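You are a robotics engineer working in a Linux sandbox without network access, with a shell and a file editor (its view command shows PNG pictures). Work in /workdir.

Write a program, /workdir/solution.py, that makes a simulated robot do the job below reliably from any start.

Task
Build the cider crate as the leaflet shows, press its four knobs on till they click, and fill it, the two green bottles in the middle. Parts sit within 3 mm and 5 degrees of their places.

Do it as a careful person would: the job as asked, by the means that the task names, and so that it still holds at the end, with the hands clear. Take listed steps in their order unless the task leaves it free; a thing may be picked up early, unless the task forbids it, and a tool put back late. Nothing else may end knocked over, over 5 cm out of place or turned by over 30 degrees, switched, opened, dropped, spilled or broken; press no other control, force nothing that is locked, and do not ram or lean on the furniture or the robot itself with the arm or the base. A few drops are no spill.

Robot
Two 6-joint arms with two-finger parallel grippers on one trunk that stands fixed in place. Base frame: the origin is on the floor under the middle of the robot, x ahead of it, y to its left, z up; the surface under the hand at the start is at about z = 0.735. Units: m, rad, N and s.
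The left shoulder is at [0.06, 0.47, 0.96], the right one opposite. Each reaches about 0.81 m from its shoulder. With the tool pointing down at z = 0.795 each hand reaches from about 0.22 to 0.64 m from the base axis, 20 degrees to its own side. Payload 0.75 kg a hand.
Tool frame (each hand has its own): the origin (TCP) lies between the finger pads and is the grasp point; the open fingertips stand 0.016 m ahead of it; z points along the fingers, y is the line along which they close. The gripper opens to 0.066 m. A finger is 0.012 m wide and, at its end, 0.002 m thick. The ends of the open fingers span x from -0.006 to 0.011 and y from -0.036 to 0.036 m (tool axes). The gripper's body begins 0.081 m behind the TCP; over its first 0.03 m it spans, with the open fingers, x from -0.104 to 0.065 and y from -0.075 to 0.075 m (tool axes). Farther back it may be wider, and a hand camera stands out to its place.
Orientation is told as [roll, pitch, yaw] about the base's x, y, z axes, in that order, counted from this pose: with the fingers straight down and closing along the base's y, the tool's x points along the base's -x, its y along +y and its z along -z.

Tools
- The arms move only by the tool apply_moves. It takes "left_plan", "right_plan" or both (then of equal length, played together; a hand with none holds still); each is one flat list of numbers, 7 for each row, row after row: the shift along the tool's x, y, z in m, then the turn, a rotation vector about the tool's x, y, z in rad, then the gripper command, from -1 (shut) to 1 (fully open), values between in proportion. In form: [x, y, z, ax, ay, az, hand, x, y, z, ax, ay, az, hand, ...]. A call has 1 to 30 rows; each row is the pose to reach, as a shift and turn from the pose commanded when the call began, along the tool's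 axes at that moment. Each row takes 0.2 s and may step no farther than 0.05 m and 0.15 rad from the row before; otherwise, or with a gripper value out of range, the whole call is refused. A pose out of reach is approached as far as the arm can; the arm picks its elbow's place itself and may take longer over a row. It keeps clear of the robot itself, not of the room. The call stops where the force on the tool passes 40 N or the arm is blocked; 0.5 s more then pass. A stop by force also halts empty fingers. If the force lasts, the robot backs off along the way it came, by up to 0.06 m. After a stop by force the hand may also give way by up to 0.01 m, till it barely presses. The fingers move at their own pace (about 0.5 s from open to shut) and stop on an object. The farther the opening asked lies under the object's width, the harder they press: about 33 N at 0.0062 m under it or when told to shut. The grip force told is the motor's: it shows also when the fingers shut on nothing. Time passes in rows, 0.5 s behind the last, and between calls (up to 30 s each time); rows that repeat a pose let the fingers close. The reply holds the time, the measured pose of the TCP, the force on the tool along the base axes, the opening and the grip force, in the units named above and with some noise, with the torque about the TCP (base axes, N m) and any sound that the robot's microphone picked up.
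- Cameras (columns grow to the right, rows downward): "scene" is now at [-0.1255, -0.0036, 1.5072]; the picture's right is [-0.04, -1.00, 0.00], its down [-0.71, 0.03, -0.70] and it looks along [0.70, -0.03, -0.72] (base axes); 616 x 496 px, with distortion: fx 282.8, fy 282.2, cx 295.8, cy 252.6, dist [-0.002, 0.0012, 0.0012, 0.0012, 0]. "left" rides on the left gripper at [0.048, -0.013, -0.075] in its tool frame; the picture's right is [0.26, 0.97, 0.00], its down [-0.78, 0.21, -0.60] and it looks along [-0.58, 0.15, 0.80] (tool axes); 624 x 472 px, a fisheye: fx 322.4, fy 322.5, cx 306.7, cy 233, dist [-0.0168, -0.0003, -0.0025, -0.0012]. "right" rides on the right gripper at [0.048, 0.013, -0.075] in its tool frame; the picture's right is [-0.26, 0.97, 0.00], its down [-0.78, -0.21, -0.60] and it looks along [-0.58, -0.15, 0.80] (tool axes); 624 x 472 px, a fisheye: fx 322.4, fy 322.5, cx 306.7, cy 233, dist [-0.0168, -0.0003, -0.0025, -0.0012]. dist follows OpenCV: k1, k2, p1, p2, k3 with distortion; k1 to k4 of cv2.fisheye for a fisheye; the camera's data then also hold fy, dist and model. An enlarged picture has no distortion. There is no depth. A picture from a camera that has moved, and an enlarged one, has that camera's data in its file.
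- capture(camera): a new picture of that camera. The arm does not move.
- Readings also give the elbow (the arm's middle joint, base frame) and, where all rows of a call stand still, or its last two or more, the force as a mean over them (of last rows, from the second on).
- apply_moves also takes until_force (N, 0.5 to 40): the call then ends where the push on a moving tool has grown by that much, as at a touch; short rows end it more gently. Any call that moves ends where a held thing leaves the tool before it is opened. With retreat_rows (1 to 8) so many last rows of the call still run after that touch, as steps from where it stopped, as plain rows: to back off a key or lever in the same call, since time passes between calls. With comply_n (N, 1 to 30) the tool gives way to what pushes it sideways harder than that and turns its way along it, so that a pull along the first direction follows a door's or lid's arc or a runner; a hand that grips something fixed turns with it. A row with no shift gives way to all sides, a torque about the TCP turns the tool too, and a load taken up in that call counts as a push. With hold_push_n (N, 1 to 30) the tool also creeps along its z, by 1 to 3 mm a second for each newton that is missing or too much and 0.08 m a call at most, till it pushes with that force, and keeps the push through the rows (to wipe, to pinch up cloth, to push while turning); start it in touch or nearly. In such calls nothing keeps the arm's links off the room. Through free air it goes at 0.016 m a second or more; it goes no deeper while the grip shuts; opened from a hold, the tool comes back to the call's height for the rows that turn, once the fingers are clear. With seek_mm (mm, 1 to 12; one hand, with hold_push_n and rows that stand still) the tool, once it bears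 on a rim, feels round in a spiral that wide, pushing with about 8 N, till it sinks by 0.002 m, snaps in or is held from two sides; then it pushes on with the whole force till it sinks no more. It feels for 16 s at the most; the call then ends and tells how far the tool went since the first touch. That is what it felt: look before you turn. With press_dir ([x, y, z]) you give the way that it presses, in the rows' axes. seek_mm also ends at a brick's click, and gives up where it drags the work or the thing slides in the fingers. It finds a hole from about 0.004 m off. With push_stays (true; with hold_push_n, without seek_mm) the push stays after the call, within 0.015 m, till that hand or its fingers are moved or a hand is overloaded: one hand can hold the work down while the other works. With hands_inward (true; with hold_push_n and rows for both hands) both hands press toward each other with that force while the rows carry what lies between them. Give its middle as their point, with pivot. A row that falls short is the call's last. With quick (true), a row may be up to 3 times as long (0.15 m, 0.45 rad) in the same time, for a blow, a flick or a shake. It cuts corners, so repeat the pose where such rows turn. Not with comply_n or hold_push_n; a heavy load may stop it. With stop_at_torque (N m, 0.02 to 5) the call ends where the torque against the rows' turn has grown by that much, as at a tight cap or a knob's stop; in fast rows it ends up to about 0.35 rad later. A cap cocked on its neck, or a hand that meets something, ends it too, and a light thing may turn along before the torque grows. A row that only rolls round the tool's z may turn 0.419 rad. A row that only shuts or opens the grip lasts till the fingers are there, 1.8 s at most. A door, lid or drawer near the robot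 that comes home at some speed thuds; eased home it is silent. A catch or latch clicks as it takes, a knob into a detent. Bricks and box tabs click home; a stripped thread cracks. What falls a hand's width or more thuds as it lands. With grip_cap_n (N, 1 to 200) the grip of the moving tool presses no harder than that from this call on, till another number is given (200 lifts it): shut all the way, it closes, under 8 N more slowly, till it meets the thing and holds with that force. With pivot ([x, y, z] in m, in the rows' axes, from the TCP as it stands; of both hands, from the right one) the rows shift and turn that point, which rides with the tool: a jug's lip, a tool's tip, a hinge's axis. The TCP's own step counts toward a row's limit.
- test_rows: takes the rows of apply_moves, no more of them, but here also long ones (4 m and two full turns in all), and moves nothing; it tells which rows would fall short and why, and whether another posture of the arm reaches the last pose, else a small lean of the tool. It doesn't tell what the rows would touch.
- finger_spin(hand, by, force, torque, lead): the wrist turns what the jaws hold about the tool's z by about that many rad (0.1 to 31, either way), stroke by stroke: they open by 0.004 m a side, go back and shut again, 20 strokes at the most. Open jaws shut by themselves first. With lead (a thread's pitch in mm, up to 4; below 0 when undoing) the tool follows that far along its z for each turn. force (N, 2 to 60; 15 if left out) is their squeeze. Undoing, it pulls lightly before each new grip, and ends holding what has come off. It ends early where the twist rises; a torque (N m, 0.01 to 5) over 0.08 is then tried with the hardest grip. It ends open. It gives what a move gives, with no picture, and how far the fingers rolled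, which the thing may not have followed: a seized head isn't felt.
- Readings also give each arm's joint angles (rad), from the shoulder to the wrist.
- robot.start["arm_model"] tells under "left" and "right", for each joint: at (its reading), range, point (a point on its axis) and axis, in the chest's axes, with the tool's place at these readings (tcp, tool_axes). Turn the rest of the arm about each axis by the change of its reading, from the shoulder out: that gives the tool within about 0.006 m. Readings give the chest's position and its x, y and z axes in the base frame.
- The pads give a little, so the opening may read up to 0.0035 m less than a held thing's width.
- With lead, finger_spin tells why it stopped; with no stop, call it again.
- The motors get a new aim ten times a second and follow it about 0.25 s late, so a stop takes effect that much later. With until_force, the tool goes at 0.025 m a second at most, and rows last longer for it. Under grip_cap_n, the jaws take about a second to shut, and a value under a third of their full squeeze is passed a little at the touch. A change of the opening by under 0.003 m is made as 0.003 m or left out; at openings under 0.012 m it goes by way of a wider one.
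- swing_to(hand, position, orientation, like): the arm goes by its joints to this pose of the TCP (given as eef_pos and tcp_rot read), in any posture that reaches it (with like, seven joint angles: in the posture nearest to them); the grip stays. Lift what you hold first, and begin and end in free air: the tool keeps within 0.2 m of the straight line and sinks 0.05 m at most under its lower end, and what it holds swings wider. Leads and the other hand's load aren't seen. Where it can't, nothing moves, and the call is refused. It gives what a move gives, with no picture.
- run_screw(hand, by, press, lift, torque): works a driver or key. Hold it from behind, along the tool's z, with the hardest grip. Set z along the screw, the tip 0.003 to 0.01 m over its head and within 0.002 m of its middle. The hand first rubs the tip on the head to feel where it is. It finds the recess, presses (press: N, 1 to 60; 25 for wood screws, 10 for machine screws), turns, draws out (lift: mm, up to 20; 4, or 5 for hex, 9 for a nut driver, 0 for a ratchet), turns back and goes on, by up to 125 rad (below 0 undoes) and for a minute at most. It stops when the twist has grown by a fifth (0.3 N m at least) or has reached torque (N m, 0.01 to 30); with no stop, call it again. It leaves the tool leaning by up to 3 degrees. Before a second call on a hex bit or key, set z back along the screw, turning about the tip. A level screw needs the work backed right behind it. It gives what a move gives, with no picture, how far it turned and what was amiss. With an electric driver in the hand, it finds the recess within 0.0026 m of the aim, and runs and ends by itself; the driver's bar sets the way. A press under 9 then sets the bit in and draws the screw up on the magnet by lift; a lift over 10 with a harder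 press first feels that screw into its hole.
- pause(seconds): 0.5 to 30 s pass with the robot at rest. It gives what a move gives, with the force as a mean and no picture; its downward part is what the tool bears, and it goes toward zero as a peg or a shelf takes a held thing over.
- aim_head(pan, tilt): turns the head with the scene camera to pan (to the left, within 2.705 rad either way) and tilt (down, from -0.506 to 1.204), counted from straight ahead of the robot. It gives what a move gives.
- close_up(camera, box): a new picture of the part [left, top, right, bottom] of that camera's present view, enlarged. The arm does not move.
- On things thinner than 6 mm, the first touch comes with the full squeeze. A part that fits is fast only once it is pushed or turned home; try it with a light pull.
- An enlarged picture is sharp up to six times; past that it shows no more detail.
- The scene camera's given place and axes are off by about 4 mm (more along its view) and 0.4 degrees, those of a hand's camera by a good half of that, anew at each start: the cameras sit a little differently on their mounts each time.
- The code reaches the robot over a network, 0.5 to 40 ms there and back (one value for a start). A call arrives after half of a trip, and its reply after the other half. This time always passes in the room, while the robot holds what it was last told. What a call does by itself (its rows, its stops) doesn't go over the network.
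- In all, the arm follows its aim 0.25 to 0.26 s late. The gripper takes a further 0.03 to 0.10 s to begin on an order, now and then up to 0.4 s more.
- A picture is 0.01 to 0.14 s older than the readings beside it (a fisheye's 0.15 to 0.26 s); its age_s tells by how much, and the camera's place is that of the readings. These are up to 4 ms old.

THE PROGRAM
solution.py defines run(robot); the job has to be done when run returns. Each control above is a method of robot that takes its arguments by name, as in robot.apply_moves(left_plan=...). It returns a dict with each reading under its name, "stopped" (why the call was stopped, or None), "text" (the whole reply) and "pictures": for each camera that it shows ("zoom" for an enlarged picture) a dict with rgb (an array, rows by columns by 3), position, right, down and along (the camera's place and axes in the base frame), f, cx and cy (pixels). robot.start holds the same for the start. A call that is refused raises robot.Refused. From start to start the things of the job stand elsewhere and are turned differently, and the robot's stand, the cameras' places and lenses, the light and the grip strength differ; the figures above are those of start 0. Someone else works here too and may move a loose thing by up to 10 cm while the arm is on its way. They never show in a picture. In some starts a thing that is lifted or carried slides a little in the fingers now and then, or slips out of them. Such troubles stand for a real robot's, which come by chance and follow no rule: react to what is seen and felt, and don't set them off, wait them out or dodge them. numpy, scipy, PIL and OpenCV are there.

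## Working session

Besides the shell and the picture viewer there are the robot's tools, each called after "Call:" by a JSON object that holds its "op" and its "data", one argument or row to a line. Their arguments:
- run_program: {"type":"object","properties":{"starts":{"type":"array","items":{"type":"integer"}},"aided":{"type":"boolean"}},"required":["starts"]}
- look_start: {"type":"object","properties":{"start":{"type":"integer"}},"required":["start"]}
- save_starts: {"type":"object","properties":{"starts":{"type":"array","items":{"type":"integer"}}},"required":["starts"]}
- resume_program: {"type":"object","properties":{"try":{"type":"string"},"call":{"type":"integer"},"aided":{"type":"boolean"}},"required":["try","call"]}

Start 0 reads:
time: 0.0
left_eef_pos: [0.3428, 0.0809, 1.0255]
left_tcp_rot: [0.012, 0.011, -0.005]
left_contact_force: [-1.0, 0.7, -0.7]
left_torque: [0.0, -0.01, -0.01]
left_opening: 0.0659
left_gripper_force: 0.0
left_joint angles: [0.942, 0.456, 0.0, 1.044, 0.002, 1.66, 0.937]
left_elbow: [0.1692, 0.3201, 1.203]
right_eef_pos: [0.3676, -0.3153, 1.0468]
right_tcp_rot: [-0.007, 0.011, 0.002]
right_contact_force: [-0.4, -0.3, 0.7]
right_torque: [0.02, 0.0, 0.02]
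right_opening: 0.0659
right_gripper_force: 0.1
right_joint angles: [0.468, -0.04, 0.0, 1.663, -0.002, 1.532, 0.464]
right_elbow: [0.102, -0.4491, 1.2619]
chest position: [0.0, 0.0, 0.9599]
chest axes: [[1.0, 0.0, 0.0], [0.0, 1.0, 0.0], [0.0, 0.0, 1.0]]
head pan, tilt: [-0.044, 0.798]
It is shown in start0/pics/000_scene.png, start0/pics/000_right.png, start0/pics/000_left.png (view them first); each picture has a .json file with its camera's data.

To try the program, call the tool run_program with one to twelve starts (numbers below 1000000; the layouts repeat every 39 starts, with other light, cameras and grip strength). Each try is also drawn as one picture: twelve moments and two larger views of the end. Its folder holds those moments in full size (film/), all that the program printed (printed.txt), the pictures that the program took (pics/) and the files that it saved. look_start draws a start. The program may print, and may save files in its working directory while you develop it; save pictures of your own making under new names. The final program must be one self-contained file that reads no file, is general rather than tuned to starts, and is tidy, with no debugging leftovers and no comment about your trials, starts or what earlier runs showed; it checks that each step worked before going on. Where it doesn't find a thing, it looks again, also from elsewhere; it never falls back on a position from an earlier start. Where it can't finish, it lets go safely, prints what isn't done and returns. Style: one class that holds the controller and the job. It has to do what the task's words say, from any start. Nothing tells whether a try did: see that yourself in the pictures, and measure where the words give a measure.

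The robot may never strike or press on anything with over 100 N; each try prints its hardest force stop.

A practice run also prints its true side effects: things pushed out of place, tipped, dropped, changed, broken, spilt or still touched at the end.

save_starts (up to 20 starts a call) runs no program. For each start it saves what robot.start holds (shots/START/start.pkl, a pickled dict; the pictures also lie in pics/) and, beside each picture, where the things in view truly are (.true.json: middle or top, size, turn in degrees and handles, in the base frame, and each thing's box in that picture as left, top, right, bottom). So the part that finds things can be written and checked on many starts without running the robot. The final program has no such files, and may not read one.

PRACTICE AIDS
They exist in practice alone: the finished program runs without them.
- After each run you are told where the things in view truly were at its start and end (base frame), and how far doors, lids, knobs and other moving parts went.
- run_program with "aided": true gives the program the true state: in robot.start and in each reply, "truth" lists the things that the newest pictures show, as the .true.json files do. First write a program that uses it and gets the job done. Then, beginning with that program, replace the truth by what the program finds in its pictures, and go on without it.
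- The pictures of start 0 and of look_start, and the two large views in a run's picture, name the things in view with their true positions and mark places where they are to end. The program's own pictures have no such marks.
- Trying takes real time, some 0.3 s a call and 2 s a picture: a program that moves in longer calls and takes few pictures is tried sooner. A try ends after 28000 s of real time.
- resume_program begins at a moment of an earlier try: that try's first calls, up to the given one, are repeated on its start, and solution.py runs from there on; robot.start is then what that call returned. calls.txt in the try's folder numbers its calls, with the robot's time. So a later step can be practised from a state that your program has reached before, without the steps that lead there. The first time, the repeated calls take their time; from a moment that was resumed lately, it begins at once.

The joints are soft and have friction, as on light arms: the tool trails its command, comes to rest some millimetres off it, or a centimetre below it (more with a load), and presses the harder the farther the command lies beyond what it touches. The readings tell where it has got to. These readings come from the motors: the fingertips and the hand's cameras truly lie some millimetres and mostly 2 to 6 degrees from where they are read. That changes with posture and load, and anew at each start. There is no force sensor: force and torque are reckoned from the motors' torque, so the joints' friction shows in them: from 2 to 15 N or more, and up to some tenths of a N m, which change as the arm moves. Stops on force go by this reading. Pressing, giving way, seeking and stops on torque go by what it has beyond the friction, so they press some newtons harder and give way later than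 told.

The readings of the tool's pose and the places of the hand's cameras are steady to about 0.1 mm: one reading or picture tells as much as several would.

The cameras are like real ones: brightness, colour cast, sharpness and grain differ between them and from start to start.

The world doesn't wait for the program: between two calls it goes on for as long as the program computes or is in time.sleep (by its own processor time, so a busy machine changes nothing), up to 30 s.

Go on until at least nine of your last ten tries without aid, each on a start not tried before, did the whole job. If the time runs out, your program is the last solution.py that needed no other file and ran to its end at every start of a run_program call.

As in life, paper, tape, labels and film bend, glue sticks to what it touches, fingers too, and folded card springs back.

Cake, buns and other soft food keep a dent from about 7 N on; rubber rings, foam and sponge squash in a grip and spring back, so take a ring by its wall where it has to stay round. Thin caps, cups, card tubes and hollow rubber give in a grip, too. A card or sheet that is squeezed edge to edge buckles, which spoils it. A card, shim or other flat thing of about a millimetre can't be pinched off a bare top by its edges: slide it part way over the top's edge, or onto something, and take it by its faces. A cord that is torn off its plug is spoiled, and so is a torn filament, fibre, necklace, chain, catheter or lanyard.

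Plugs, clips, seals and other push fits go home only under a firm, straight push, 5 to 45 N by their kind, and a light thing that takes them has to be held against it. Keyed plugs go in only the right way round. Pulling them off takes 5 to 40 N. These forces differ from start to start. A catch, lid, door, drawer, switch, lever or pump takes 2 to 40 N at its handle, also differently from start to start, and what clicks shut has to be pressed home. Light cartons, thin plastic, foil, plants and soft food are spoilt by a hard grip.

```bash
cd /workdir; ls -laR . | head -100; nproc; free -g; python3 -c "import sys, cv2, scipy, numpy; print(sys.version, cv2.__version__, scipy.__version__, numpy.__version__)"
```

```text
.:
total 16
drwxr-xr-x  4 agent agent 4096 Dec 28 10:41 .
drwxr-xr-x 22 root  root  4096 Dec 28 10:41 ..
drwxr-xr-x  2 agent agent 4096 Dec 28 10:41 pics
drwxr-xr-x  3 agent agent 4096 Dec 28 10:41 start0

./pics:
total 8
drwxr-xr-x 2 agent agent 4096 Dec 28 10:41 .
drwxr-xr-x 4 agent agent 4096 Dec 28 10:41 ..

./start0:
total 12
drwxr-xr-x 3 agent agent 4096 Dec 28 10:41 .
drwxr-xr-x 4 agent agent 4096 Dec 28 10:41 ..
drwxr-xr-x 2 agent agent 4096 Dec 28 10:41 pics

./start0/pics:
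total 1208
drwxr-xr-x 2 agent agent   4096 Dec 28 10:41 .
drwxr-xr-x 3 agent agent   4096 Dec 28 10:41 ..
-rw-r--r-- 1 agent agent    276 Jan  1  1970 000_left.json
-rw-r--r-- 1 agent agent 391400 Jan  1  1970 000_left.png
-rw-r--r-- 1 agent agent    279 Jan  1  1970 000_right.json
-rw-r--r-- 1 agent agent 392094 Jan  1  1970 000_right.png
-rw-r--r-- 1 agent agent    276 Jan  1  1970 000_scene.json
-rw-r--r-- 1 agent agent 427790 Jan  1  1970 000_scene.png
2
               total        used        free      shared  buff/cache   available
Mem:               3           0           3           0           0           3
Swap:              0           0           0
3.13.15 (main, Aug  5 2026, 12:25:43) [GCC 15.3.0] 4.12.0 1.16.1 2.3.5
```

View /workdir/start0/pics/000_scene.png

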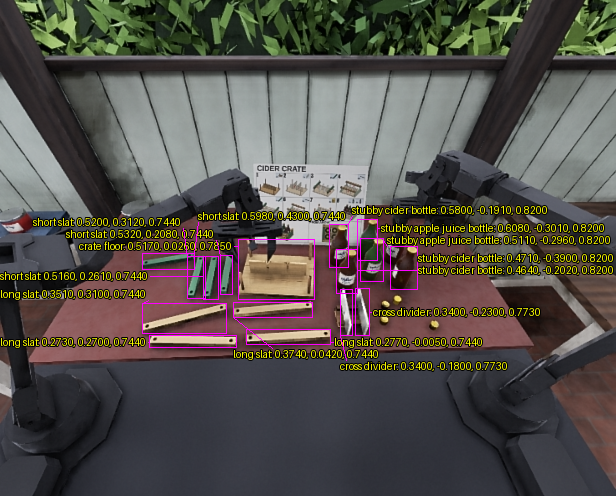

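View /workdir/start0/pics/000_right.png

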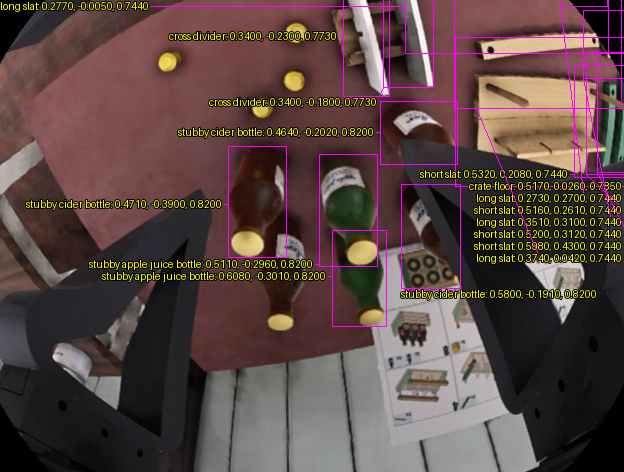

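View /workdir/start0/pics/000_left.png

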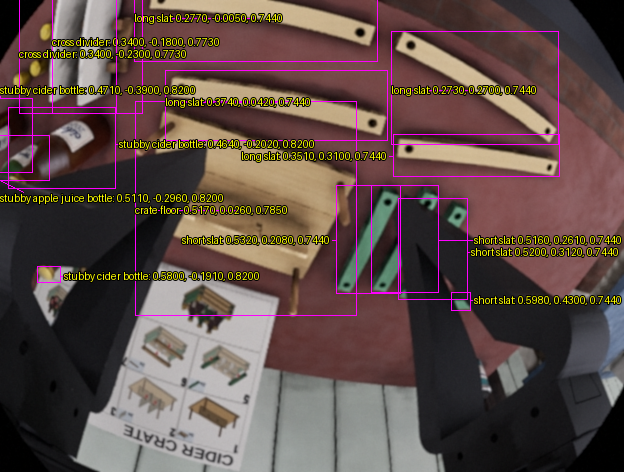

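Call:
{"op": "save_starts", "data": {
  "starts": [0,1,2,3,4,5,6,7,8,9,10,11,12,13,14,15,16,17,18,19]
}}

```text
shots/0: start.pkl, pics/000_scene.true.json, pics/000_right.true.json, pics/000_left.true.json
shots/1: start.pkl, pics/000_scene.true.json, pics/000_right.true.json, pics/000_left.true.json
shots/2: start.pkl, pics/000_scene.true.json, pics/000_right.true.json, pics/000_left.true.json
shots/3: start.pkl, pics/000_scene.true.json, pics/000_right.true.json, pics/000_left.true.json
shots/4: start.pkl, pics/000_scene.true.json, pics/000_right.true.json, pics/000_left.true.json
shots/5: start.pkl, pics/000_scene.true.json, pics/000_right.true.json, pics/000_left.true.json
shots/6: start.pkl, pics/000_scene.true.json, pics/000_right.true.json, pics/000_left.true.json
shots/7: start.pkl, pics/000_scene.true.json, pics/000_right.true.json, pics/000_left.true.json
shots/8: start.pkl, pics/000_scene.true.json, pics/000_right.true.json, pics/000_left.true.json
shots/9: start.pkl, pics/000_scene.true.json, pics/000_right.true.json, pics/000_left.true.json
shots/10: start.pkl, pics/000_scene.true.json, pics/000_right.true.json, pics/000_left.true.json
shots/11: start.pkl, pics/000_scene.true.json, pics/000_right.true.json, pics/000_left.true.json
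shots/12: start.pkl, pics/000_scene.true.json, pics/000_right.true.json, pics/000_left.true.json
shots/13: start.pkl, pics/000_scene.true.json, pics/000_right.true.json, pics/000_left.true.json
shots/14: start.pkl, pics/000_scene.true.json, pics/000_right.true.json, pics/000_left.true.json
shots/15: start.pkl, pics/000_scene.true.json, pics/000_right.true.json, pics/000_left.true.json
shots/16: start.pkl, pics/000_scene.true.json, pics/000_right.true.json, pics/000_left.true.json
shots/17: start.pkl, pics/000_scene.true.json, pics/000_right.true.json, pics/000_left.true.json
shots/18: start.pkl, pics/000_scene.true.json, pics/000_right.true.json, pics/000_left.true.json
shots/19: start.pkl, pics/000_scene.true.json, pics/000_right.true.json, pics/000_left.true.json
```

```bash
cd /workdir; cat start0/pics/*.json; echo; ls -R shots/0; cat shots/0/pics/*scene*.true.json
```

```text
{"position": [0.2965, 0.067, 1.1012], "right": [-0.2512, 0.9678, 0.0155], "down": [0.7829, 0.1938, 0.5912], "along": [0.5691, 0.1607, -0.8063], "f": 322.4, "cx": 306.7, "cy": 233.0, "fy": 322.5, "dist": [-0.0168, -0.0003, -0.0025, -0.0012], "model": "fisheye", "age_s": 0.211}{"position": [0.3202, -0.3026, 1.1216], "right": [0.2545, 0.967, -0.0095], "down": [0.7832, -0.2004, 0.5887], "along": [0.5674, -0.1572, -0.8083], "f": 322.4, "cx": 306.7, "cy": 233.0, "fy": 322.5, "dist": [-0.0168, -0.0003, -0.0025, -0.0012], "model": "fisheye", "age_s": 0.183}{"position": [-0.1255, -0.0036, 1.5072], "right": [-0.0438, -0.999, 0.0], "down": [-0.7148, 0.0313, -0.6987], "along": [0.698, -0.0306, -0.7155], "f": 282.8, "cx": 295.8, "cy": 252.6, "fy": 282.2, "dist": [-0.002, 0.0012, 0.0012, 0.0012, 0], "model": "radial", "age_s": 0.072}
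shots/0:
pics
start.pkl

shots/0/pics:
000_left.json
000_left.png
000_left.true.json
000_right.json
000_right.png
000_right.true.json
000_scene.json
000_scene.png
000_scene.true.json
{"time_s": 0.0, "things": [{"name": "crate floor", "centre": [0.517, 0.026, 0.785], "size": [0.25, 0.18, 0.1], "yaw": -96.0, "tilt": 0, "foot_top_z": [0.735, 0.835], "box": [238, 239, 314, 299]}, {"name": "short slat", "centre": [0.532, 0.208, 0.744], "size": [0.178, 0.022, 0.018], "yaw": 0.0, "tilt": 0, "foot_top_z": [0.735, 0.753], "box": [220, 255, 232, 294]}, {"name": "long slat", "centre": [0.273, 0.27, 0.744], "size": [0.246, 0.022, 0.018], "yaw": -93.0, "tilt": 0, "foot_top_z": [0.735, 0.753], "box": [149, 335, 236, 347]}, {"name": "short slat", "centre": [0.516, 0.261, 0.744], "size": [0.178, 0.022, 0.018], "yaw": 1.0, "tilt": 0, "foot_top_z": [0.735, 0.753], "box": [203, 256, 218, 299]}, {"name": "long slat", "centre": [0.351, 0.31, 0.744], "size": [0.246, 0.022, 0.018], "yaw": 105.0, "tilt": 0, "foot_top_z": [0.735, 0.753], "box": [142, 303, 226, 333]}, {"name": "short slat", "centre": [0.52, 0.312, 0.744], "size": [0.178, 0.022, 0.018], "yaw": 0.0, "tilt": 0, "foot_top_z": [0.735, 0.753], "box": [187, 256, 205, 298]}, {"name": "long slat", "centre": [0.277, -0.005, 0.744], "size": [0.246, 0.022, 0.018], "yaw": -88.0, "tilt": 0, "foot_top_z": [0.735, 0.753], "box": [246, 329, 330, 344]}, {"name": "short slat", "centre": [0.598, 0.43, 0.744], "size": [0.178, 0.022, 0.018], "yaw": -78.0, "tilt": 0, "foot_top_z": [0.735, 0.753], "box": [142, 253, 194, 269]}, {"name": "long slat", "centre": [0.374, 0.042, 0.744], "size": [0.246, 0.022, 0.018], "yaw": -86.0, "tilt": 0, "foot_top_z": [0.735, 0.753], "box": [233, 302, 312, 317]}, {"name": "cross divider", "centre": [0.34, -0.18, 0.773], "size":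 [0.128, 0.006, 0.06], "yaw": 0.0, "tilt": 0, "foot_top_z": [0.743, 0.803], "box": [340, 289, 352, 335]}, {"name": "cross divider", "centre": [0.34, -0.23, 0.773], "size": [0.128, 0.006, 0.06], "yaw": 0.0, "tilt": 0, "foot_top_z": [0.743, 0.803], "box": [355, 288, 369, 335]}, {"name": "stubby cider bottle", "centre": [0.464, -0.202, 0.82], "size": [0.057, 0.056, 0.17], "yaw": -102.0, "tilt": 0, "foot_top_z": [0.735, 0.904], "box": [336, 249, 357, 293]}, {"name": "stubby apple juice bottle", "centre": [0.511, -0.296, 0.82], "size": [0.057, 0.056, 0.17], "yaw": -77.0, "tilt": 0, "foot_top_z": [0.735, 0.904], "box": [360, 238, 383, 281]}, {"name": "stubby cider bottle", "centre": [0.471, -0.39, 0.82], "size": [0.057, 0.056, 0.17], "yaw": 147.0, "tilt": 0, "foot_top_z": [0.735, 0.904], "box": [390, 246, 417, 289]}, {"name": "stubby cider bottle", "centre": [0.58, -0.191, 0.82], "size": [0.057, 0.056, 0.17], "yaw": -66.0, "tilt": 0, "foot_top_z": [0.735, 0.904], "box": [329, 224, 348, 267]}, {"name": "stubby apple juice bottle", "centre": [0.608, -0.301, 0.82], "size": [0.057, 0.056, 0.17], "yaw": 98.0, "tilt": 0, "foot_top_z": [0.735, 0.904], "box": [357, 219, 377, 260]}]}
```

Call:
{"op": "save_starts", "data": {
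  "starts": [20,21,22,23,24,25,26,27,28,29,30,31,32,33,34,35,36,37,38]
}}

```text
shots/20: start.pkl, pics/000_scene.true.json, pics/000_right.true.json, pics/000_left.true.json
shots/21: start.pkl, pics/000_scene.true.json, pics/000_right.true.json, pics/000_left.true.json
shots/22: start.pkl, pics/000_scene.true.json, pics/000_right.true.json, pics/000_left.true.json
shots/23: start.pkl, pics/000_scene.true.json, pics/000_right.true.json, pics/000_left.true.json
shots/24: start.pkl, pics/000_scene.true.json, pics/000_right.true.json, pics/000_left.true.json
shots/25: start.pkl, pics/000_scene.true.json, pics/000_right.true.json, pics/000_left.true.json
shots/26: start.pkl, pics/000_scene.true.json, pics/000_right.true.json, pics/000_left.true.json
shots/27: start.pkl, pics/000_scene.true.json, pics/000_right.true.json, pics/000_left.true.json
shots/28: start.pkl, pics/000_scene.true.json, pics/000_right.true.json, pics/000_left.true.json
shots/29: start.pkl, pics/000_scene.true.json, pics/000_right.true.json, pics/000_left.true.json
shots/30: start.pkl, pics/000_scene.true.json, pics/000_right.true.json, pics/000_left.true.json
shots/31: start.pkl, pics/000_scene.true.json, pics/000_right.true.json, pics/000_left.true.json
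shots/32: start.pkl, pics/000_scene.true.json, pics/000_right.true.json, pics/000_left.true.json
shots/33: start.pkl, pics/000_scene.true.json, pics/000_right.true.json, pics/000_left.true.json
shots/34: start.pkl, pics/000_scene.true.json, pics/000_right.true.json, pics/000_left.true.json
shots/35: start.pkl, pics/000_scene.true.json, pics/000_right.true.json, pics/000_left.true.json
shots/36: start.pkl, pics/000_scene.true.json, pics/000_right.true.json, pics/000_left.true.json
shots/37: start.pkl, pics/000_scene.true.json, pics/000_right.true.json, pics/000_left.true.json
shots/38: start.pkl, pics/000_scene.true.json, pics/000_right.true.json, pics/000_left.true.json
```

```bash
cd /workdir; python3 -c "
import pickle, pprint, numpy as np
d=pickle.load(open('shots/0/start.pkl','rb'))
for k,v in d.items():
    if k=='pictures':
        for c,p in v.items():
            print(c,{a:(b if a!='rgb' else b.shape) for a,b in p.items()})
    else:
        print(k, end=': '); pprint.pprint(v, width=200)
"
cat > solution.py <<'EOF'
import numpy as np
from PIL import Image
def run(robot):
    r = robot.close_up(camera="scene", box=[240,150,380,260])
    print(r['text'])
    print({k:v for k,v in r['pictures']['zoom'].items() if k!='rgb'}, r['pictures']['zoom']['rgb'].shape)
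    # raise left arm out of the way
    rows=[]
    for i in range(1,9):
        rows += [0, 0.04*i, -0.01*i, 0,0,0, 1]
    r = robot.apply_moves(left_plan=rows)
    print(r['text'])
    r = robot.close_up(camera="scene", box=[245,155,375,250])
    r = robot.close_up(camera="scene", box=[250,158,312,208])
    r = robot.close_up(camera="scene", box=[308,158,370,208])
    r = robot.close_up(camera="scene", box=[250,195,312,245])
    r = robot.close_up(camera="scene", box=[308,195,370,245])
    r = robot.close_up(camera="scene", box=[228,225,328,305])
    r = robot.close_up(camera="scene", box=[320,205,445,345])
    r = robot.close_up(camera="scene", box=[135,240,255,355])
    r = robot.close_up(camera="scene", box=[325,275,445,345])
    r = robot.capture(camera="scene")
    print(r['text'])
EOF
```

```text
stopped: None
text: ('time: 0.0\n'
 'left_eef_pos: [0.3428, 0.0809, 1.0255]\n'
 'left_tcp_rot: [0.012, 0.011, -0.005]\n'
 'left_contact_force: [-1.0, 0.7, -0.7]\n'
 'left_torque: [0.0, -0.01, -0.01]\n'
 'left_opening: 0.0659\n'
 'left_gripper_force: 0.0\n'
 'left_joint angles: [0.942, 0.456, 0.0, 1.044, 0.002, 1.66, 0.937]\n'
 'left_elbow: [0.1692, 0.3201, 1.203]\n'
 'right_eef_pos: [0.3676, -0.3153, 1.0468]\n'
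 'right_tcp_rot: [-0.007, 0.011, 0.002]\n'
 'right_contact_force: [-0.4, -0.3, 0.7]\n'
 'right_torque: [0.02, 0.0, 0.02]\n'
 'right_opening: 0.0659\n'
 'right_gripper_force: 0.1\n'
 'right_joint angles: [0.468, -0.04, 0.0, 1.663, -0.002, 1.532, 0.464]\n'
 'right_elbow: [0.102, -0.4491, 1.2619]\n'
 'chest position: [0.0, 0.0, 0.9599]\n'
 'chest axes: [[1.0, 0.0, 0.0], [0.0, 1.0, 0.0], [0.0, 0.0, 1.0]]\n'
 'head pan, tilt: [-0.044, 0.798]')
time: 0.0
left_eef_pos: [0.3428, 0.0809, 1.0255]
left_tcp_rot: [0.012, 0.011, -0.005]
left_contact_force: [-1.0, 0.7, -0.7]
left_torque: [0.0, -0.01, -0.01]
left_opening: 0.0659
left_gripper_force: 0.0
left_joint angles: [0.942, 0.456, 0.0, 1.044, 0.002, 1.66, 0.937]
left_elbow: [0.1692, 0.3201, 1.203]
right_eef_pos: [0.3676, -0.3153, 1.0468]
right_tcp_rot: [-0.007, 0.011, 0.002]
right_contact_force: [-0.4, -0.3, 0.7]
right_torque: [0.02, 0.0, 0.02]
right_opening: 0.0659
right_gripper_force: 0.1
right_joint angles: [0.468, -0.04, 0.0, 1.663, -0.002, 1.532, 0.464]
right_elbow: [0.102, -0.4491, 1.2619]
chest position: [0.0, 0.0, 0.9599]
chest axes: [[1.0, 0.0, 0.0], [0.0, 1.0, 0.0], [0.0, 0.0, 1.0]]
head pan, tilt: [-0.044, 0.798]
scene {'position': array([-0.1255, -0.0036,  1.5072]), 'right': array([-0.0438, -0.999 ,  0.    ]), 'down': array([-0.7148,  0.0313, -0.6987]), 'along': array([ 0.698 , -0.0306, -0.7155]), 'f': 282.8, 'cx': 295.8, 'cy': 252.6, 'fy': 282.2, 'dist': array([-0.002 ,  0.0012,  0.0012,  0.0012,  0.    ]), 'model': 'radial', 'age_s': 0.072, 'rgb': (496, 616, 3)}
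right {'position': array([ 0.3202, -0.3026,  1.1216]), 'right': array([ 0.2545,  0.967 , -0.0095]), 'down': array([ 0.7832, -0.2004,  0.5887]), 'along': array([ 0.5674, -0.1572, -0.8083]), 'f': 322.4, 'cx': 306.7, 'cy': 233.0, 'fy': 322.5, 'dist': array([-0.0168, -0.0003, -0.0025, -0.0012]), 'model': 'fisheye', 'age_s': 0.183, 'rgb': (472, 624, 3)}
left {'position': array([0.2965, 0.067 , 1.1012]), 'right': array([-0.2512,  0.9678,  0.0155]), 'down': array([0.7829, 0.1938, 0.5912]), 'along': array([ 0.5691,  0.1607, -0.8063]), 'f': 322.4, 'cx': 306.7, 'cy': 233.0, 'fy': 322.5, 'dist': array([-0.0168, -0.0003, -0.0025, -0.0012]), 'model': 'fisheye', 'age_s': 0.211, 'rgb': (472, 624, 3)}
arm_model: {'left': {'at': [0.9423, 0.45466, 0.0, 1.04318, 0.00087, 1.66051, 0.93707],
          'axis': [[0.0, 0.0, -1.0], [0.8089, 0.588, 0.0], [0.0, 0.0, 0.0], [0.8089, 0.588, 0.0], [-0.5864, 0.8067, -0.0729], [0.8089, 0.5879, -0.0009], [0.0105, -0.013, 0.9999]],
          'point': [[0.06, 0.47, -0.048], [0.06, 0.47, 0.0], [0.06, 0.47, 0.0], [0.1689, 0.3202, 0.2434], [0.2862, 0.1588, 0.258], [0.3448, 0.0781, 0.2652], [0.3437, 0.0795, 0.1605]],
          'range': [[-3.05433, 3.05433], [-1.81514, 1.22173], [0.0, 0.0], [0.03491, 3.10669], [-3.05433, 3.05433], [-1.8326, 2.19911], [-3.05433, 3.05433]],
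          'slides': [False, False, False, False, False, False, False],
          'tcp': [0.3428, 0.0807, 0.0655],
          'tool_axes': [[-0.9999, 0.0044, 0.0098], [0.0045, 0.9999, 0.0129], [-0.0098, 0.013, -0.9999]]},
 'right': {'at': [0.46705, -0.03997, 0.0, 1.6633, -0.00105, 1.53205, 0.46478],
           'axis': [[0.0, 0.0, 1.0], [-0.4502, 0.8929, 0.0], [0.0, 0.0, 0.0], [-0.4502, 0.8929, 0.0], [0.8917, 0.4496, -0.0524], [-0.4503, 0.8929, -0.001], [-0.0118, -0.0071, -0.9999]],
           'point': [[0.06, -0.47, -0.048], [0.06, -0.47, 0.0], [0.06, -0.47, 0.0], [0.1024, -0.4486, 0.3021], [0.2807, -0.3587, 0.2917], [0.3699, -0.3137, 0.2864], [0.3687, -0.3145, 0.1817]],
           'range': [[-3.05433, 3.05433], [-1.81514, 1.22173], [0.0, 0.0], [0.03491, 3.10669], [-3.05433, 3.05433], [-1.8326, 2.19911], [-3.05433, 3.05433]],
           'slides': [False, False, False, False, False, False, False],
           'tcp': [0.3676, -0.3152, 0.0867],
           'tool_axes': [[-0.9999, -0.0014, 0.011], [-0.0015, 1.0, -0.0071], [-0.011, -0.0071, -0.9999]]}}
```

Call:
{"op": "run_program", "data": {
  "starts": [0]
}}

```text
start 0: the program ran to its end; ended at 2 s after 12 calls; force stops 0; side effects: none; picture: runs/003_start0/film.png
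truly, at the start (base frame, m): crate floor middle [0.517, 0.026, 0.785], turned -96.0 degrees; short slat middle [0.532, 0.208, 0.744], turned 0.0 degrees; long slat middle [0.273, 0.27, 0.744], turned -93.0 degrees; short slat middle [0.516, 0.261, 0.744], turned 1.0 degrees; long slat middle [0.351, 0.31, 0.744], turned 105.0 degrees; short slat middle [0.52, 0.312, 0.744], turned 0.0 degrees; long slat middle [0.277, -0.005, 0.744], turned -88.0 degrees; short slat middle [0.598, 0.43, 0.744], turned -78.0 degrees; long slat middle [0.374, 0.042, 0.744], turned -86.0 degrees; cross divider middle [0.34, -0.18, 0.773], turned 0.0 degrees; cross divider middle [0.34, -0.23, 0.773], turned 0.0 degrees; stubby cider bottle middle [0.464, -0.202, 0.82], turned -102.0 degrees; stubby apple juice bottle middle [0.511, -0.296, 0.82], turned -77.0 degrees; stubby cider bottle middle [0.471, -0.39, 0.82], turned 147.0 degrees; stubby cider bottle middle [0.58, -0.191, 0.82], turned -66.0 degrees; stubby apple juice bottle middle [0.608, -0.301, 0.82], turned 98.0 degrees
truly, at the end (base frame, m): crate floor middle [0.517, 0.026, 0.785], turned -96.0 degrees; short slat middle [0.532, 0.208, 0.744], turned 0.0 degrees; long slat middle [0.273, 0.27, 0.744], turned -93.0 degrees; short slat middle [0.516, 0.261, 0.744], turned 1.0 degrees; long slat middle [0.351, 0.31, 0.744], turned 105.0 degrees; short slat middle [0.52, 0.312, 0.744], turned 0.0 degrees; long slat middle [0.277, -0.005, 0.744], turned -88.0 degrees; short slat middle [0.598, 0.43, 0.744], turned -78.0 degrees; long slat middle [0.374, 0.042, 0.744], turned -86.0 degrees; cross divider middle [0.34, -0.18, 0.773], turned 0.0 degrees; cross divider middle [0.34, -0.23, 0.773], turned 0.0 degrees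; stubby cider bottle middle [0.464, -0.202, 0.82], turned -102.0 degrees; stubby apple juice bottle middle [0.511, -0.296, 0.82], turned -77.0 degrees; stubby cider bottle middle [0.471, -0.39, 0.82], turned 147.0 degrees; stubby cider bottle middle [0.58, -0.191, 0.82], turned -66.0 degrees; stubby apple juice bottle middle [0.608, -0.301, 0.82], turned 98.0 degrees
4.40 times; it has an f, cx and cy of its own
{'position': array([-0.1255, -0.0036,  1.5072]), 'right': array([-0.0438, -0.999 ,  0.    ]), 'down': array([-0.7148,  0.0313, -0.6987]), 'along': array([ 0.698 , -0.0306, -0.7155]), 'f': 1243.6, 'cx': 245.8, 'cy': 460.4, 'age_s': 0.089} (500, 616, 3)
time: 2.2
left_eef_pos: [0.3446, 0.3988, 1.1043]
left_tcp_rot: [0.003, 0.017, 0.0]
left_contact_force: [7.0, -1.9, 0.2]
left_torque: [-0.01, -0.29, 0.03]
left_opening: 0.0659
left_gripper_force: 0.0
left_joint angles: [0.244, -0.197, 0.0, 1.642, 0.0, 1.717, 0.244]
left_elbow: [0.059, 0.4701, 1.266]
right_eef_pos: [0.3678, -0.3152, 1.0467]
right_tcp_rot: [-0.007, 0.011, 0.002]
right_contact_force: [2.3, 0.7, 1.1]
right_torque: [-0.07, 0.27, 0.01]
right_opening: 0.0659
right_gripper_force: 0.1
right_joint angles: [0.468, -0.04, 0.0, 1.663, -0.002, 1.531, 0.464]
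right_elbow: [0.102, -0.4491, 1.2619]
left joints allow a turn about the tool's z of: [3.142, -2.793]
chest position: [0.0, 0.0, 0.9599]
chest axes: [[1.0, 0.0, 0.0], [0.0, 1.0, 0.0], [0.0, 0.0, 1.0]]
head pan, tilt: [-0.044, 0.798]
taken
```

```bash
cd /workdir; ls -R runs; cat runs/003_start0/calls.txt
```

```text
runs:
003_start0

runs/003_start0:
calls.txt
film
film.png
pics
printed.txt
solution.py

runs/003_start0/film:
00_0s.png
01_0s.png
02_0s.png
03_2s.png
04_2s.png
05_2s.png
06_2s.png
07_2s.png
08_2s.png
09_2s.png
10_2s.png
11_2s.png

runs/003_start0/pics:
000_left.json
000_left.png
000_right.json
000_right.png
000_scene.json
000_scene.png
001_zoom.json
001_zoom.png
003_zoom.json
003_zoom.png
004_zoom.json
004_zoom.png
005_zoom.json
005_zoom.png
006_zoom.json
006_zoom.png
007_zoom.json
007_zoom.png
008_zoom.json
008_zoom.png
009_zoom.json
009_zoom.png
010_zoom.json
010_zoom.png
011_zoom.json
011_zoom.png
012_scene.json
012_scene.png
1 0.1 s close_up
2 2.2 s apply_moves
3 2.2 s close_up
4 2.2 s close_up
5 2.2 s close_up
6 2.2 s close_up
7 2.3 s close_up
8 2.3 s close_up
9 2.3 s close_up
10 2.3 s close_up
11 2.4 s close_up
12 2.4 s capture
```

View /workdir/runs/003_start0/film.png

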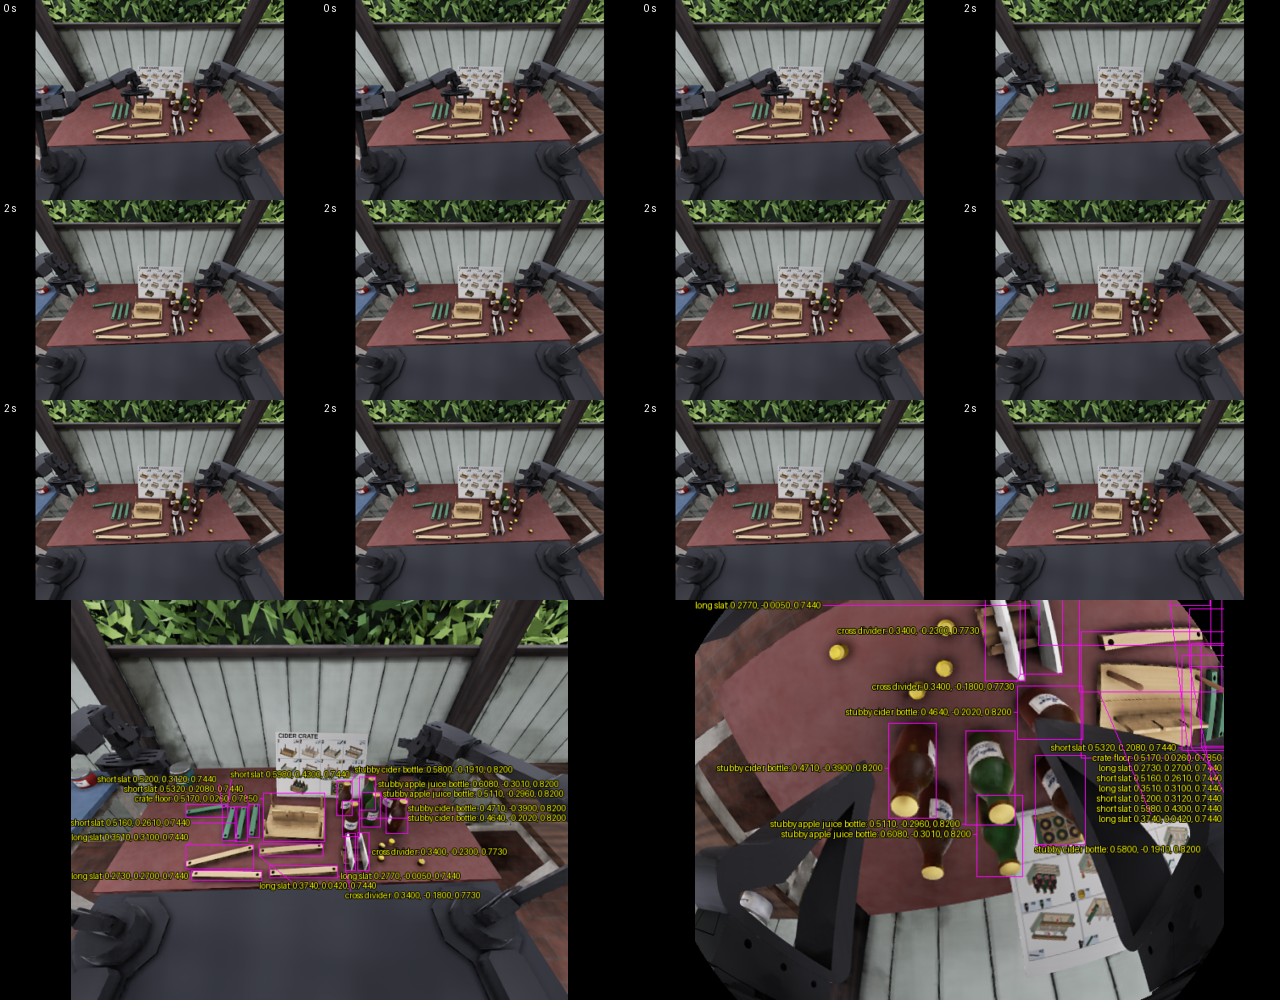

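```bash
cd /workdir; mkdir -p v; cat > mont.py <<'EOF'
import sys
from PIL import Image
def mont(files, out, cols=2, scale=1.0):
    ims=[Image.open(f).convert('RGB') for f in files]
    ims=[i.resize((int(i.width*scale),int(i.height*scale)),Image.LANCZOS) for i in ims]
    w=max(i.width for i in ims); h=max(i.height for i in ims)
    rows=(len(ims)+cols-1)//cols
    M=Image.new('RGB',(w*cols,h*rows))
    for k,i in enumerate(ims): M.paste(i,((k%cols)*w,(k//cols)*h))
    M.save(out)
if __name__=='__main__':
    mont(sys.argv[4:], sys.argv[1], int(sys.argv[2]), float(sys.argv[3]))
EOF
P=runs/003_start0/pics; python3 mont.py v/a.png 2 1.3 $P/004_zoom.png $P/005_zoom.png $P/006_zoom.png $P/007_zoom.png; python3 mont.py v/b.png 2 1.3 $P/008_zoom.png $P/009_zoom.png $P/010_zoom.png $P/011_zoom.png
```

```text
(no output)
```

View /workdir/v/a.png

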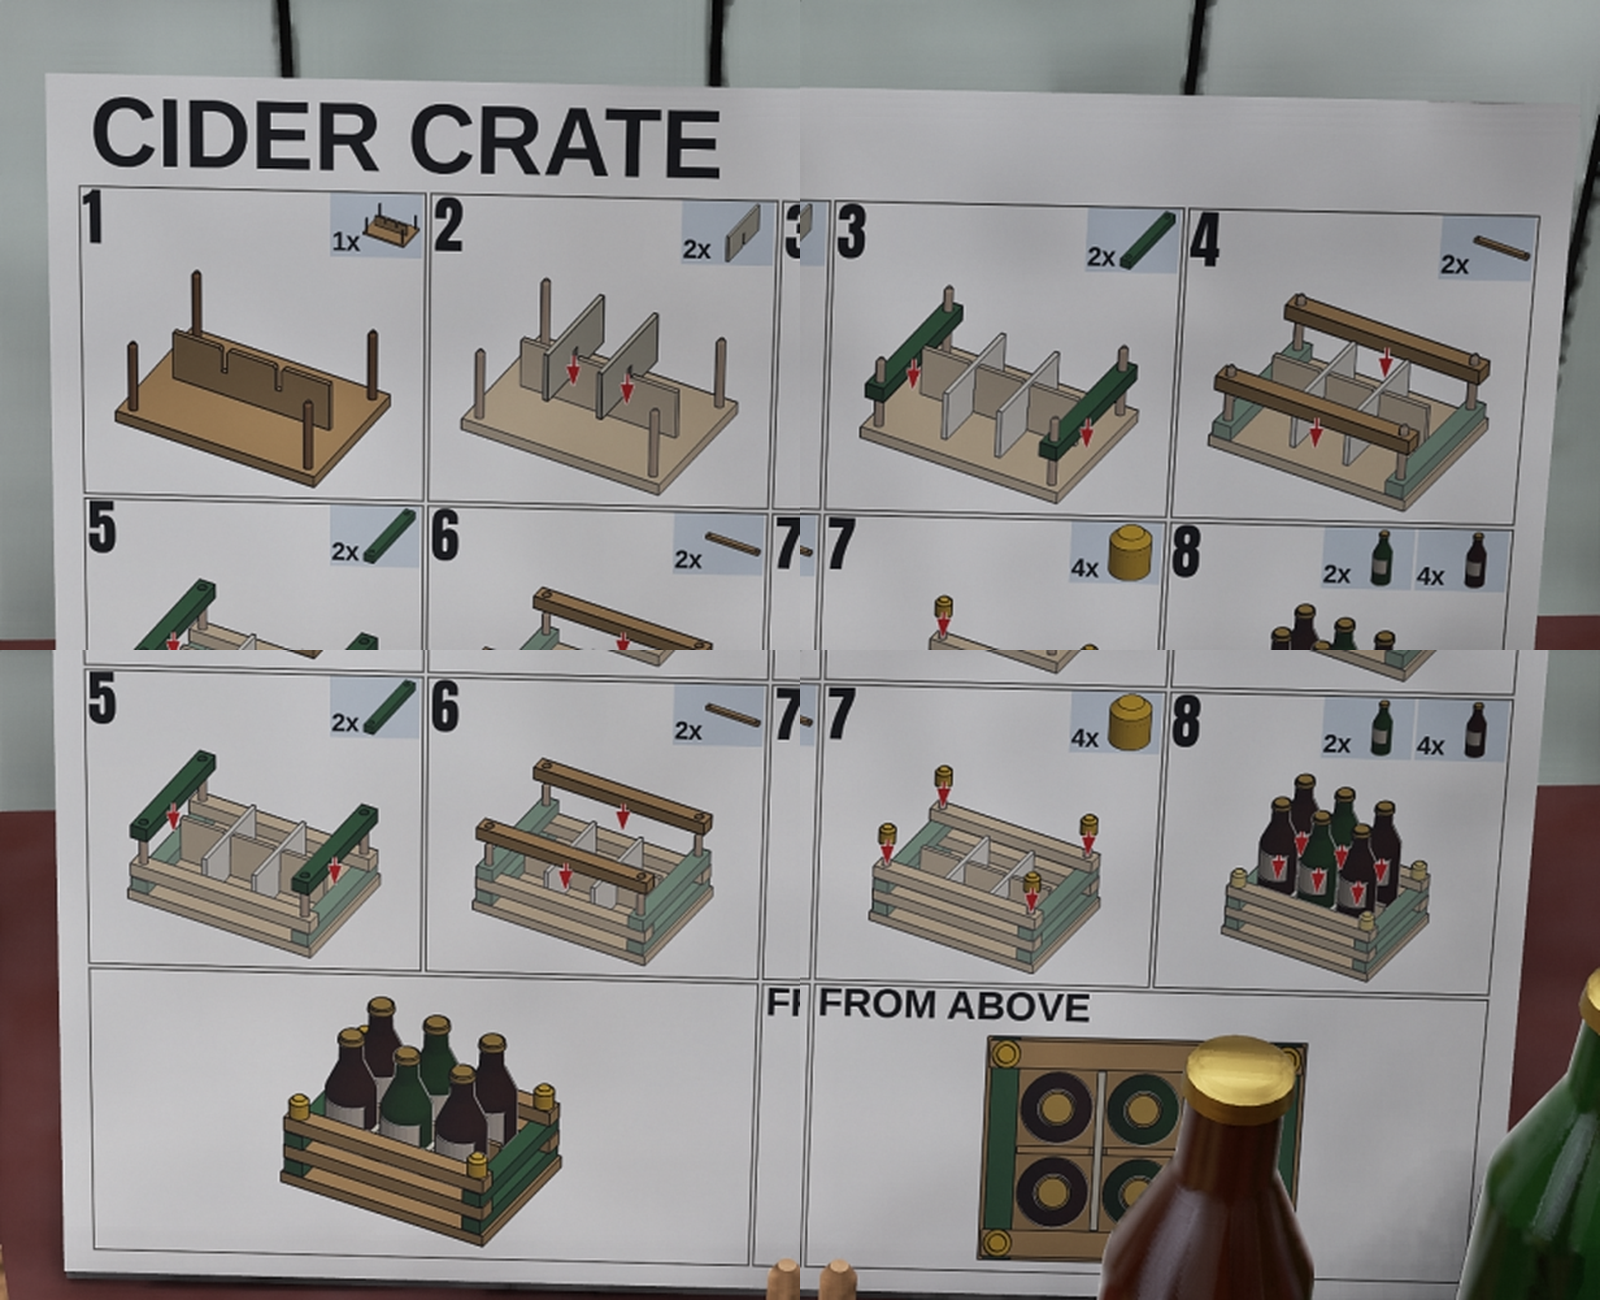

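View /workdir/v/b.png

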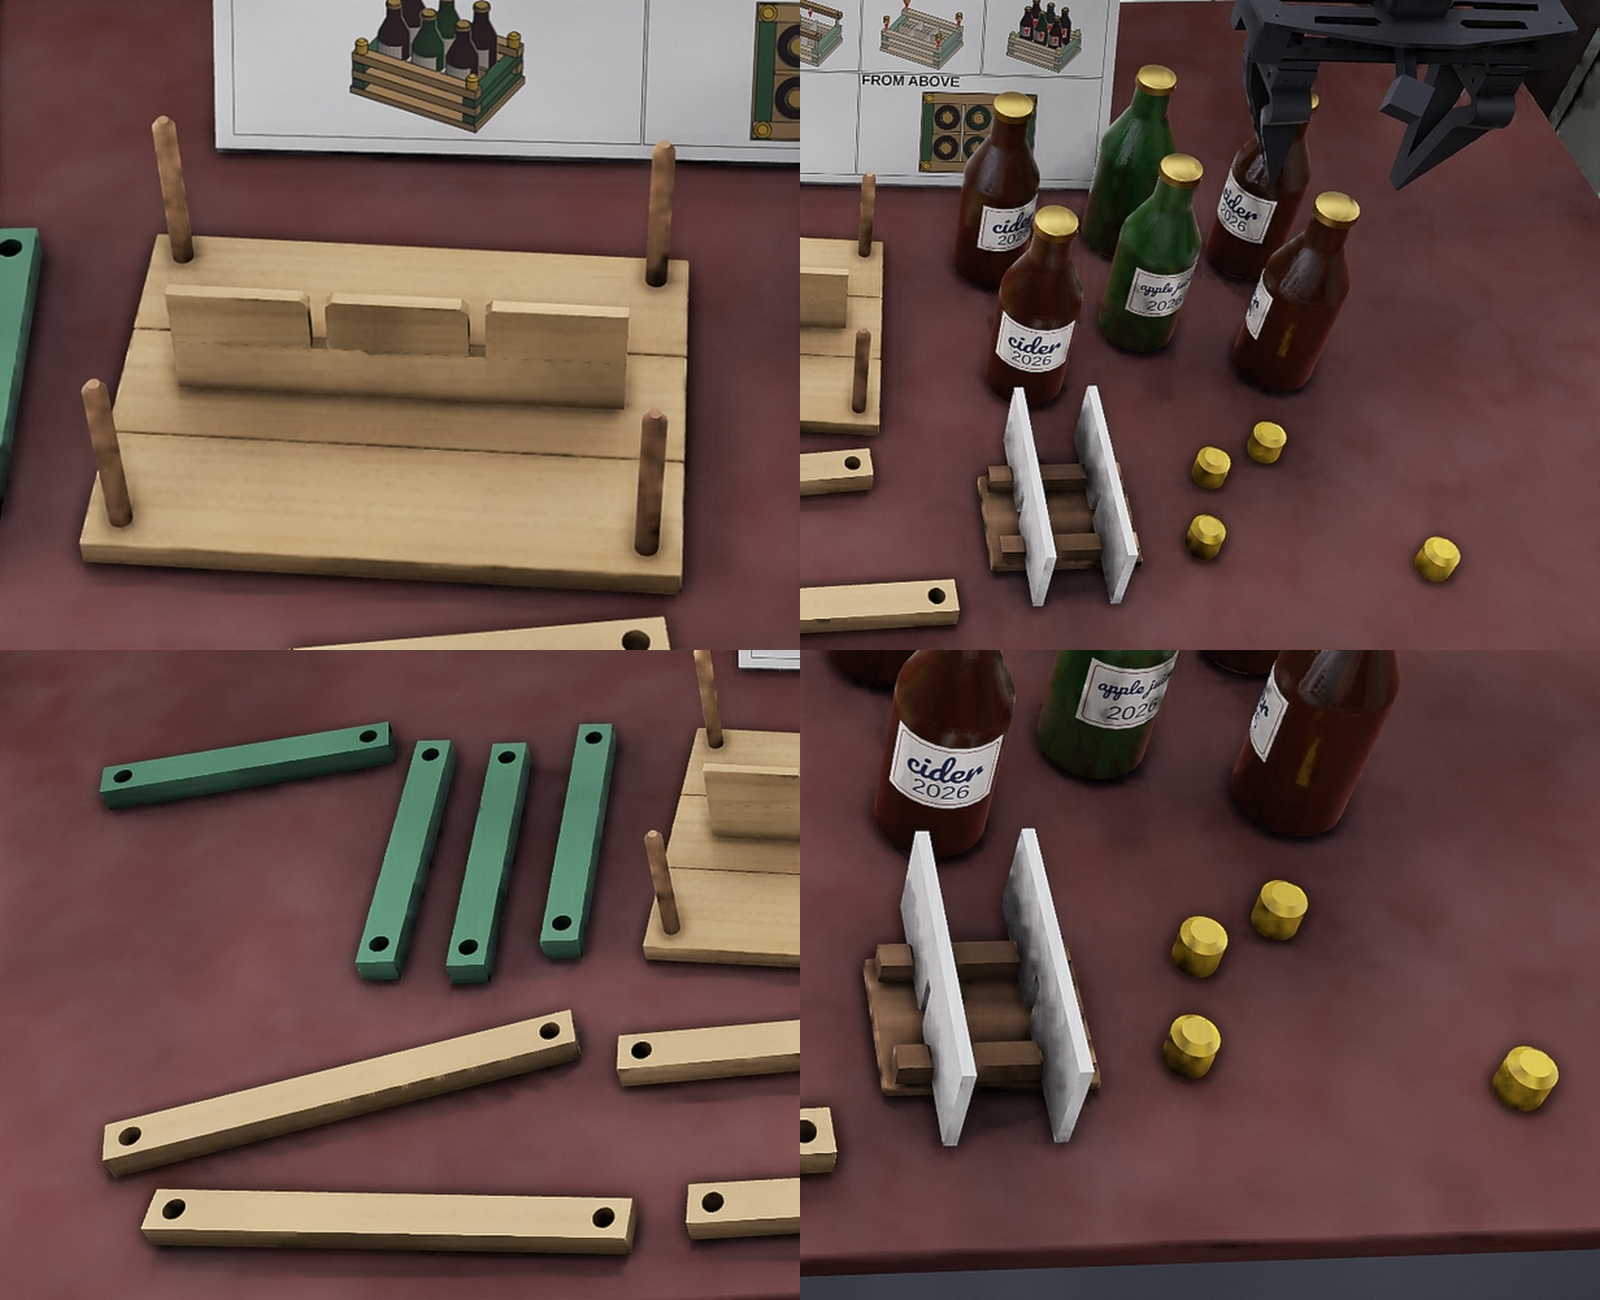

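```bash
cd /workdir; python3 - <<'EOF'
from PIL import Image, ImageDraw
import pickle, json
for part,(a,b) in enumerate([(0,20),(20,39)]):
    M=Image.new('RGB',(4*480,5*270))
    for k,s in enumerate(range(a,b)):
        d=pickle.load(open(f'shots/{s}/start.pkl','rb'))
        im=Image.fromarray(d['pictures']['scene']['rgb']).crop((68,120,548,390))
        ImageDraw.Draw(im).text((3,3),str(s),fill=(255,255,0))
        M.paste(im,((k%4)*480,(k//4)*270))
    M.save(f'v/all{part}.png')
EOF
```

```text
(no output)
```

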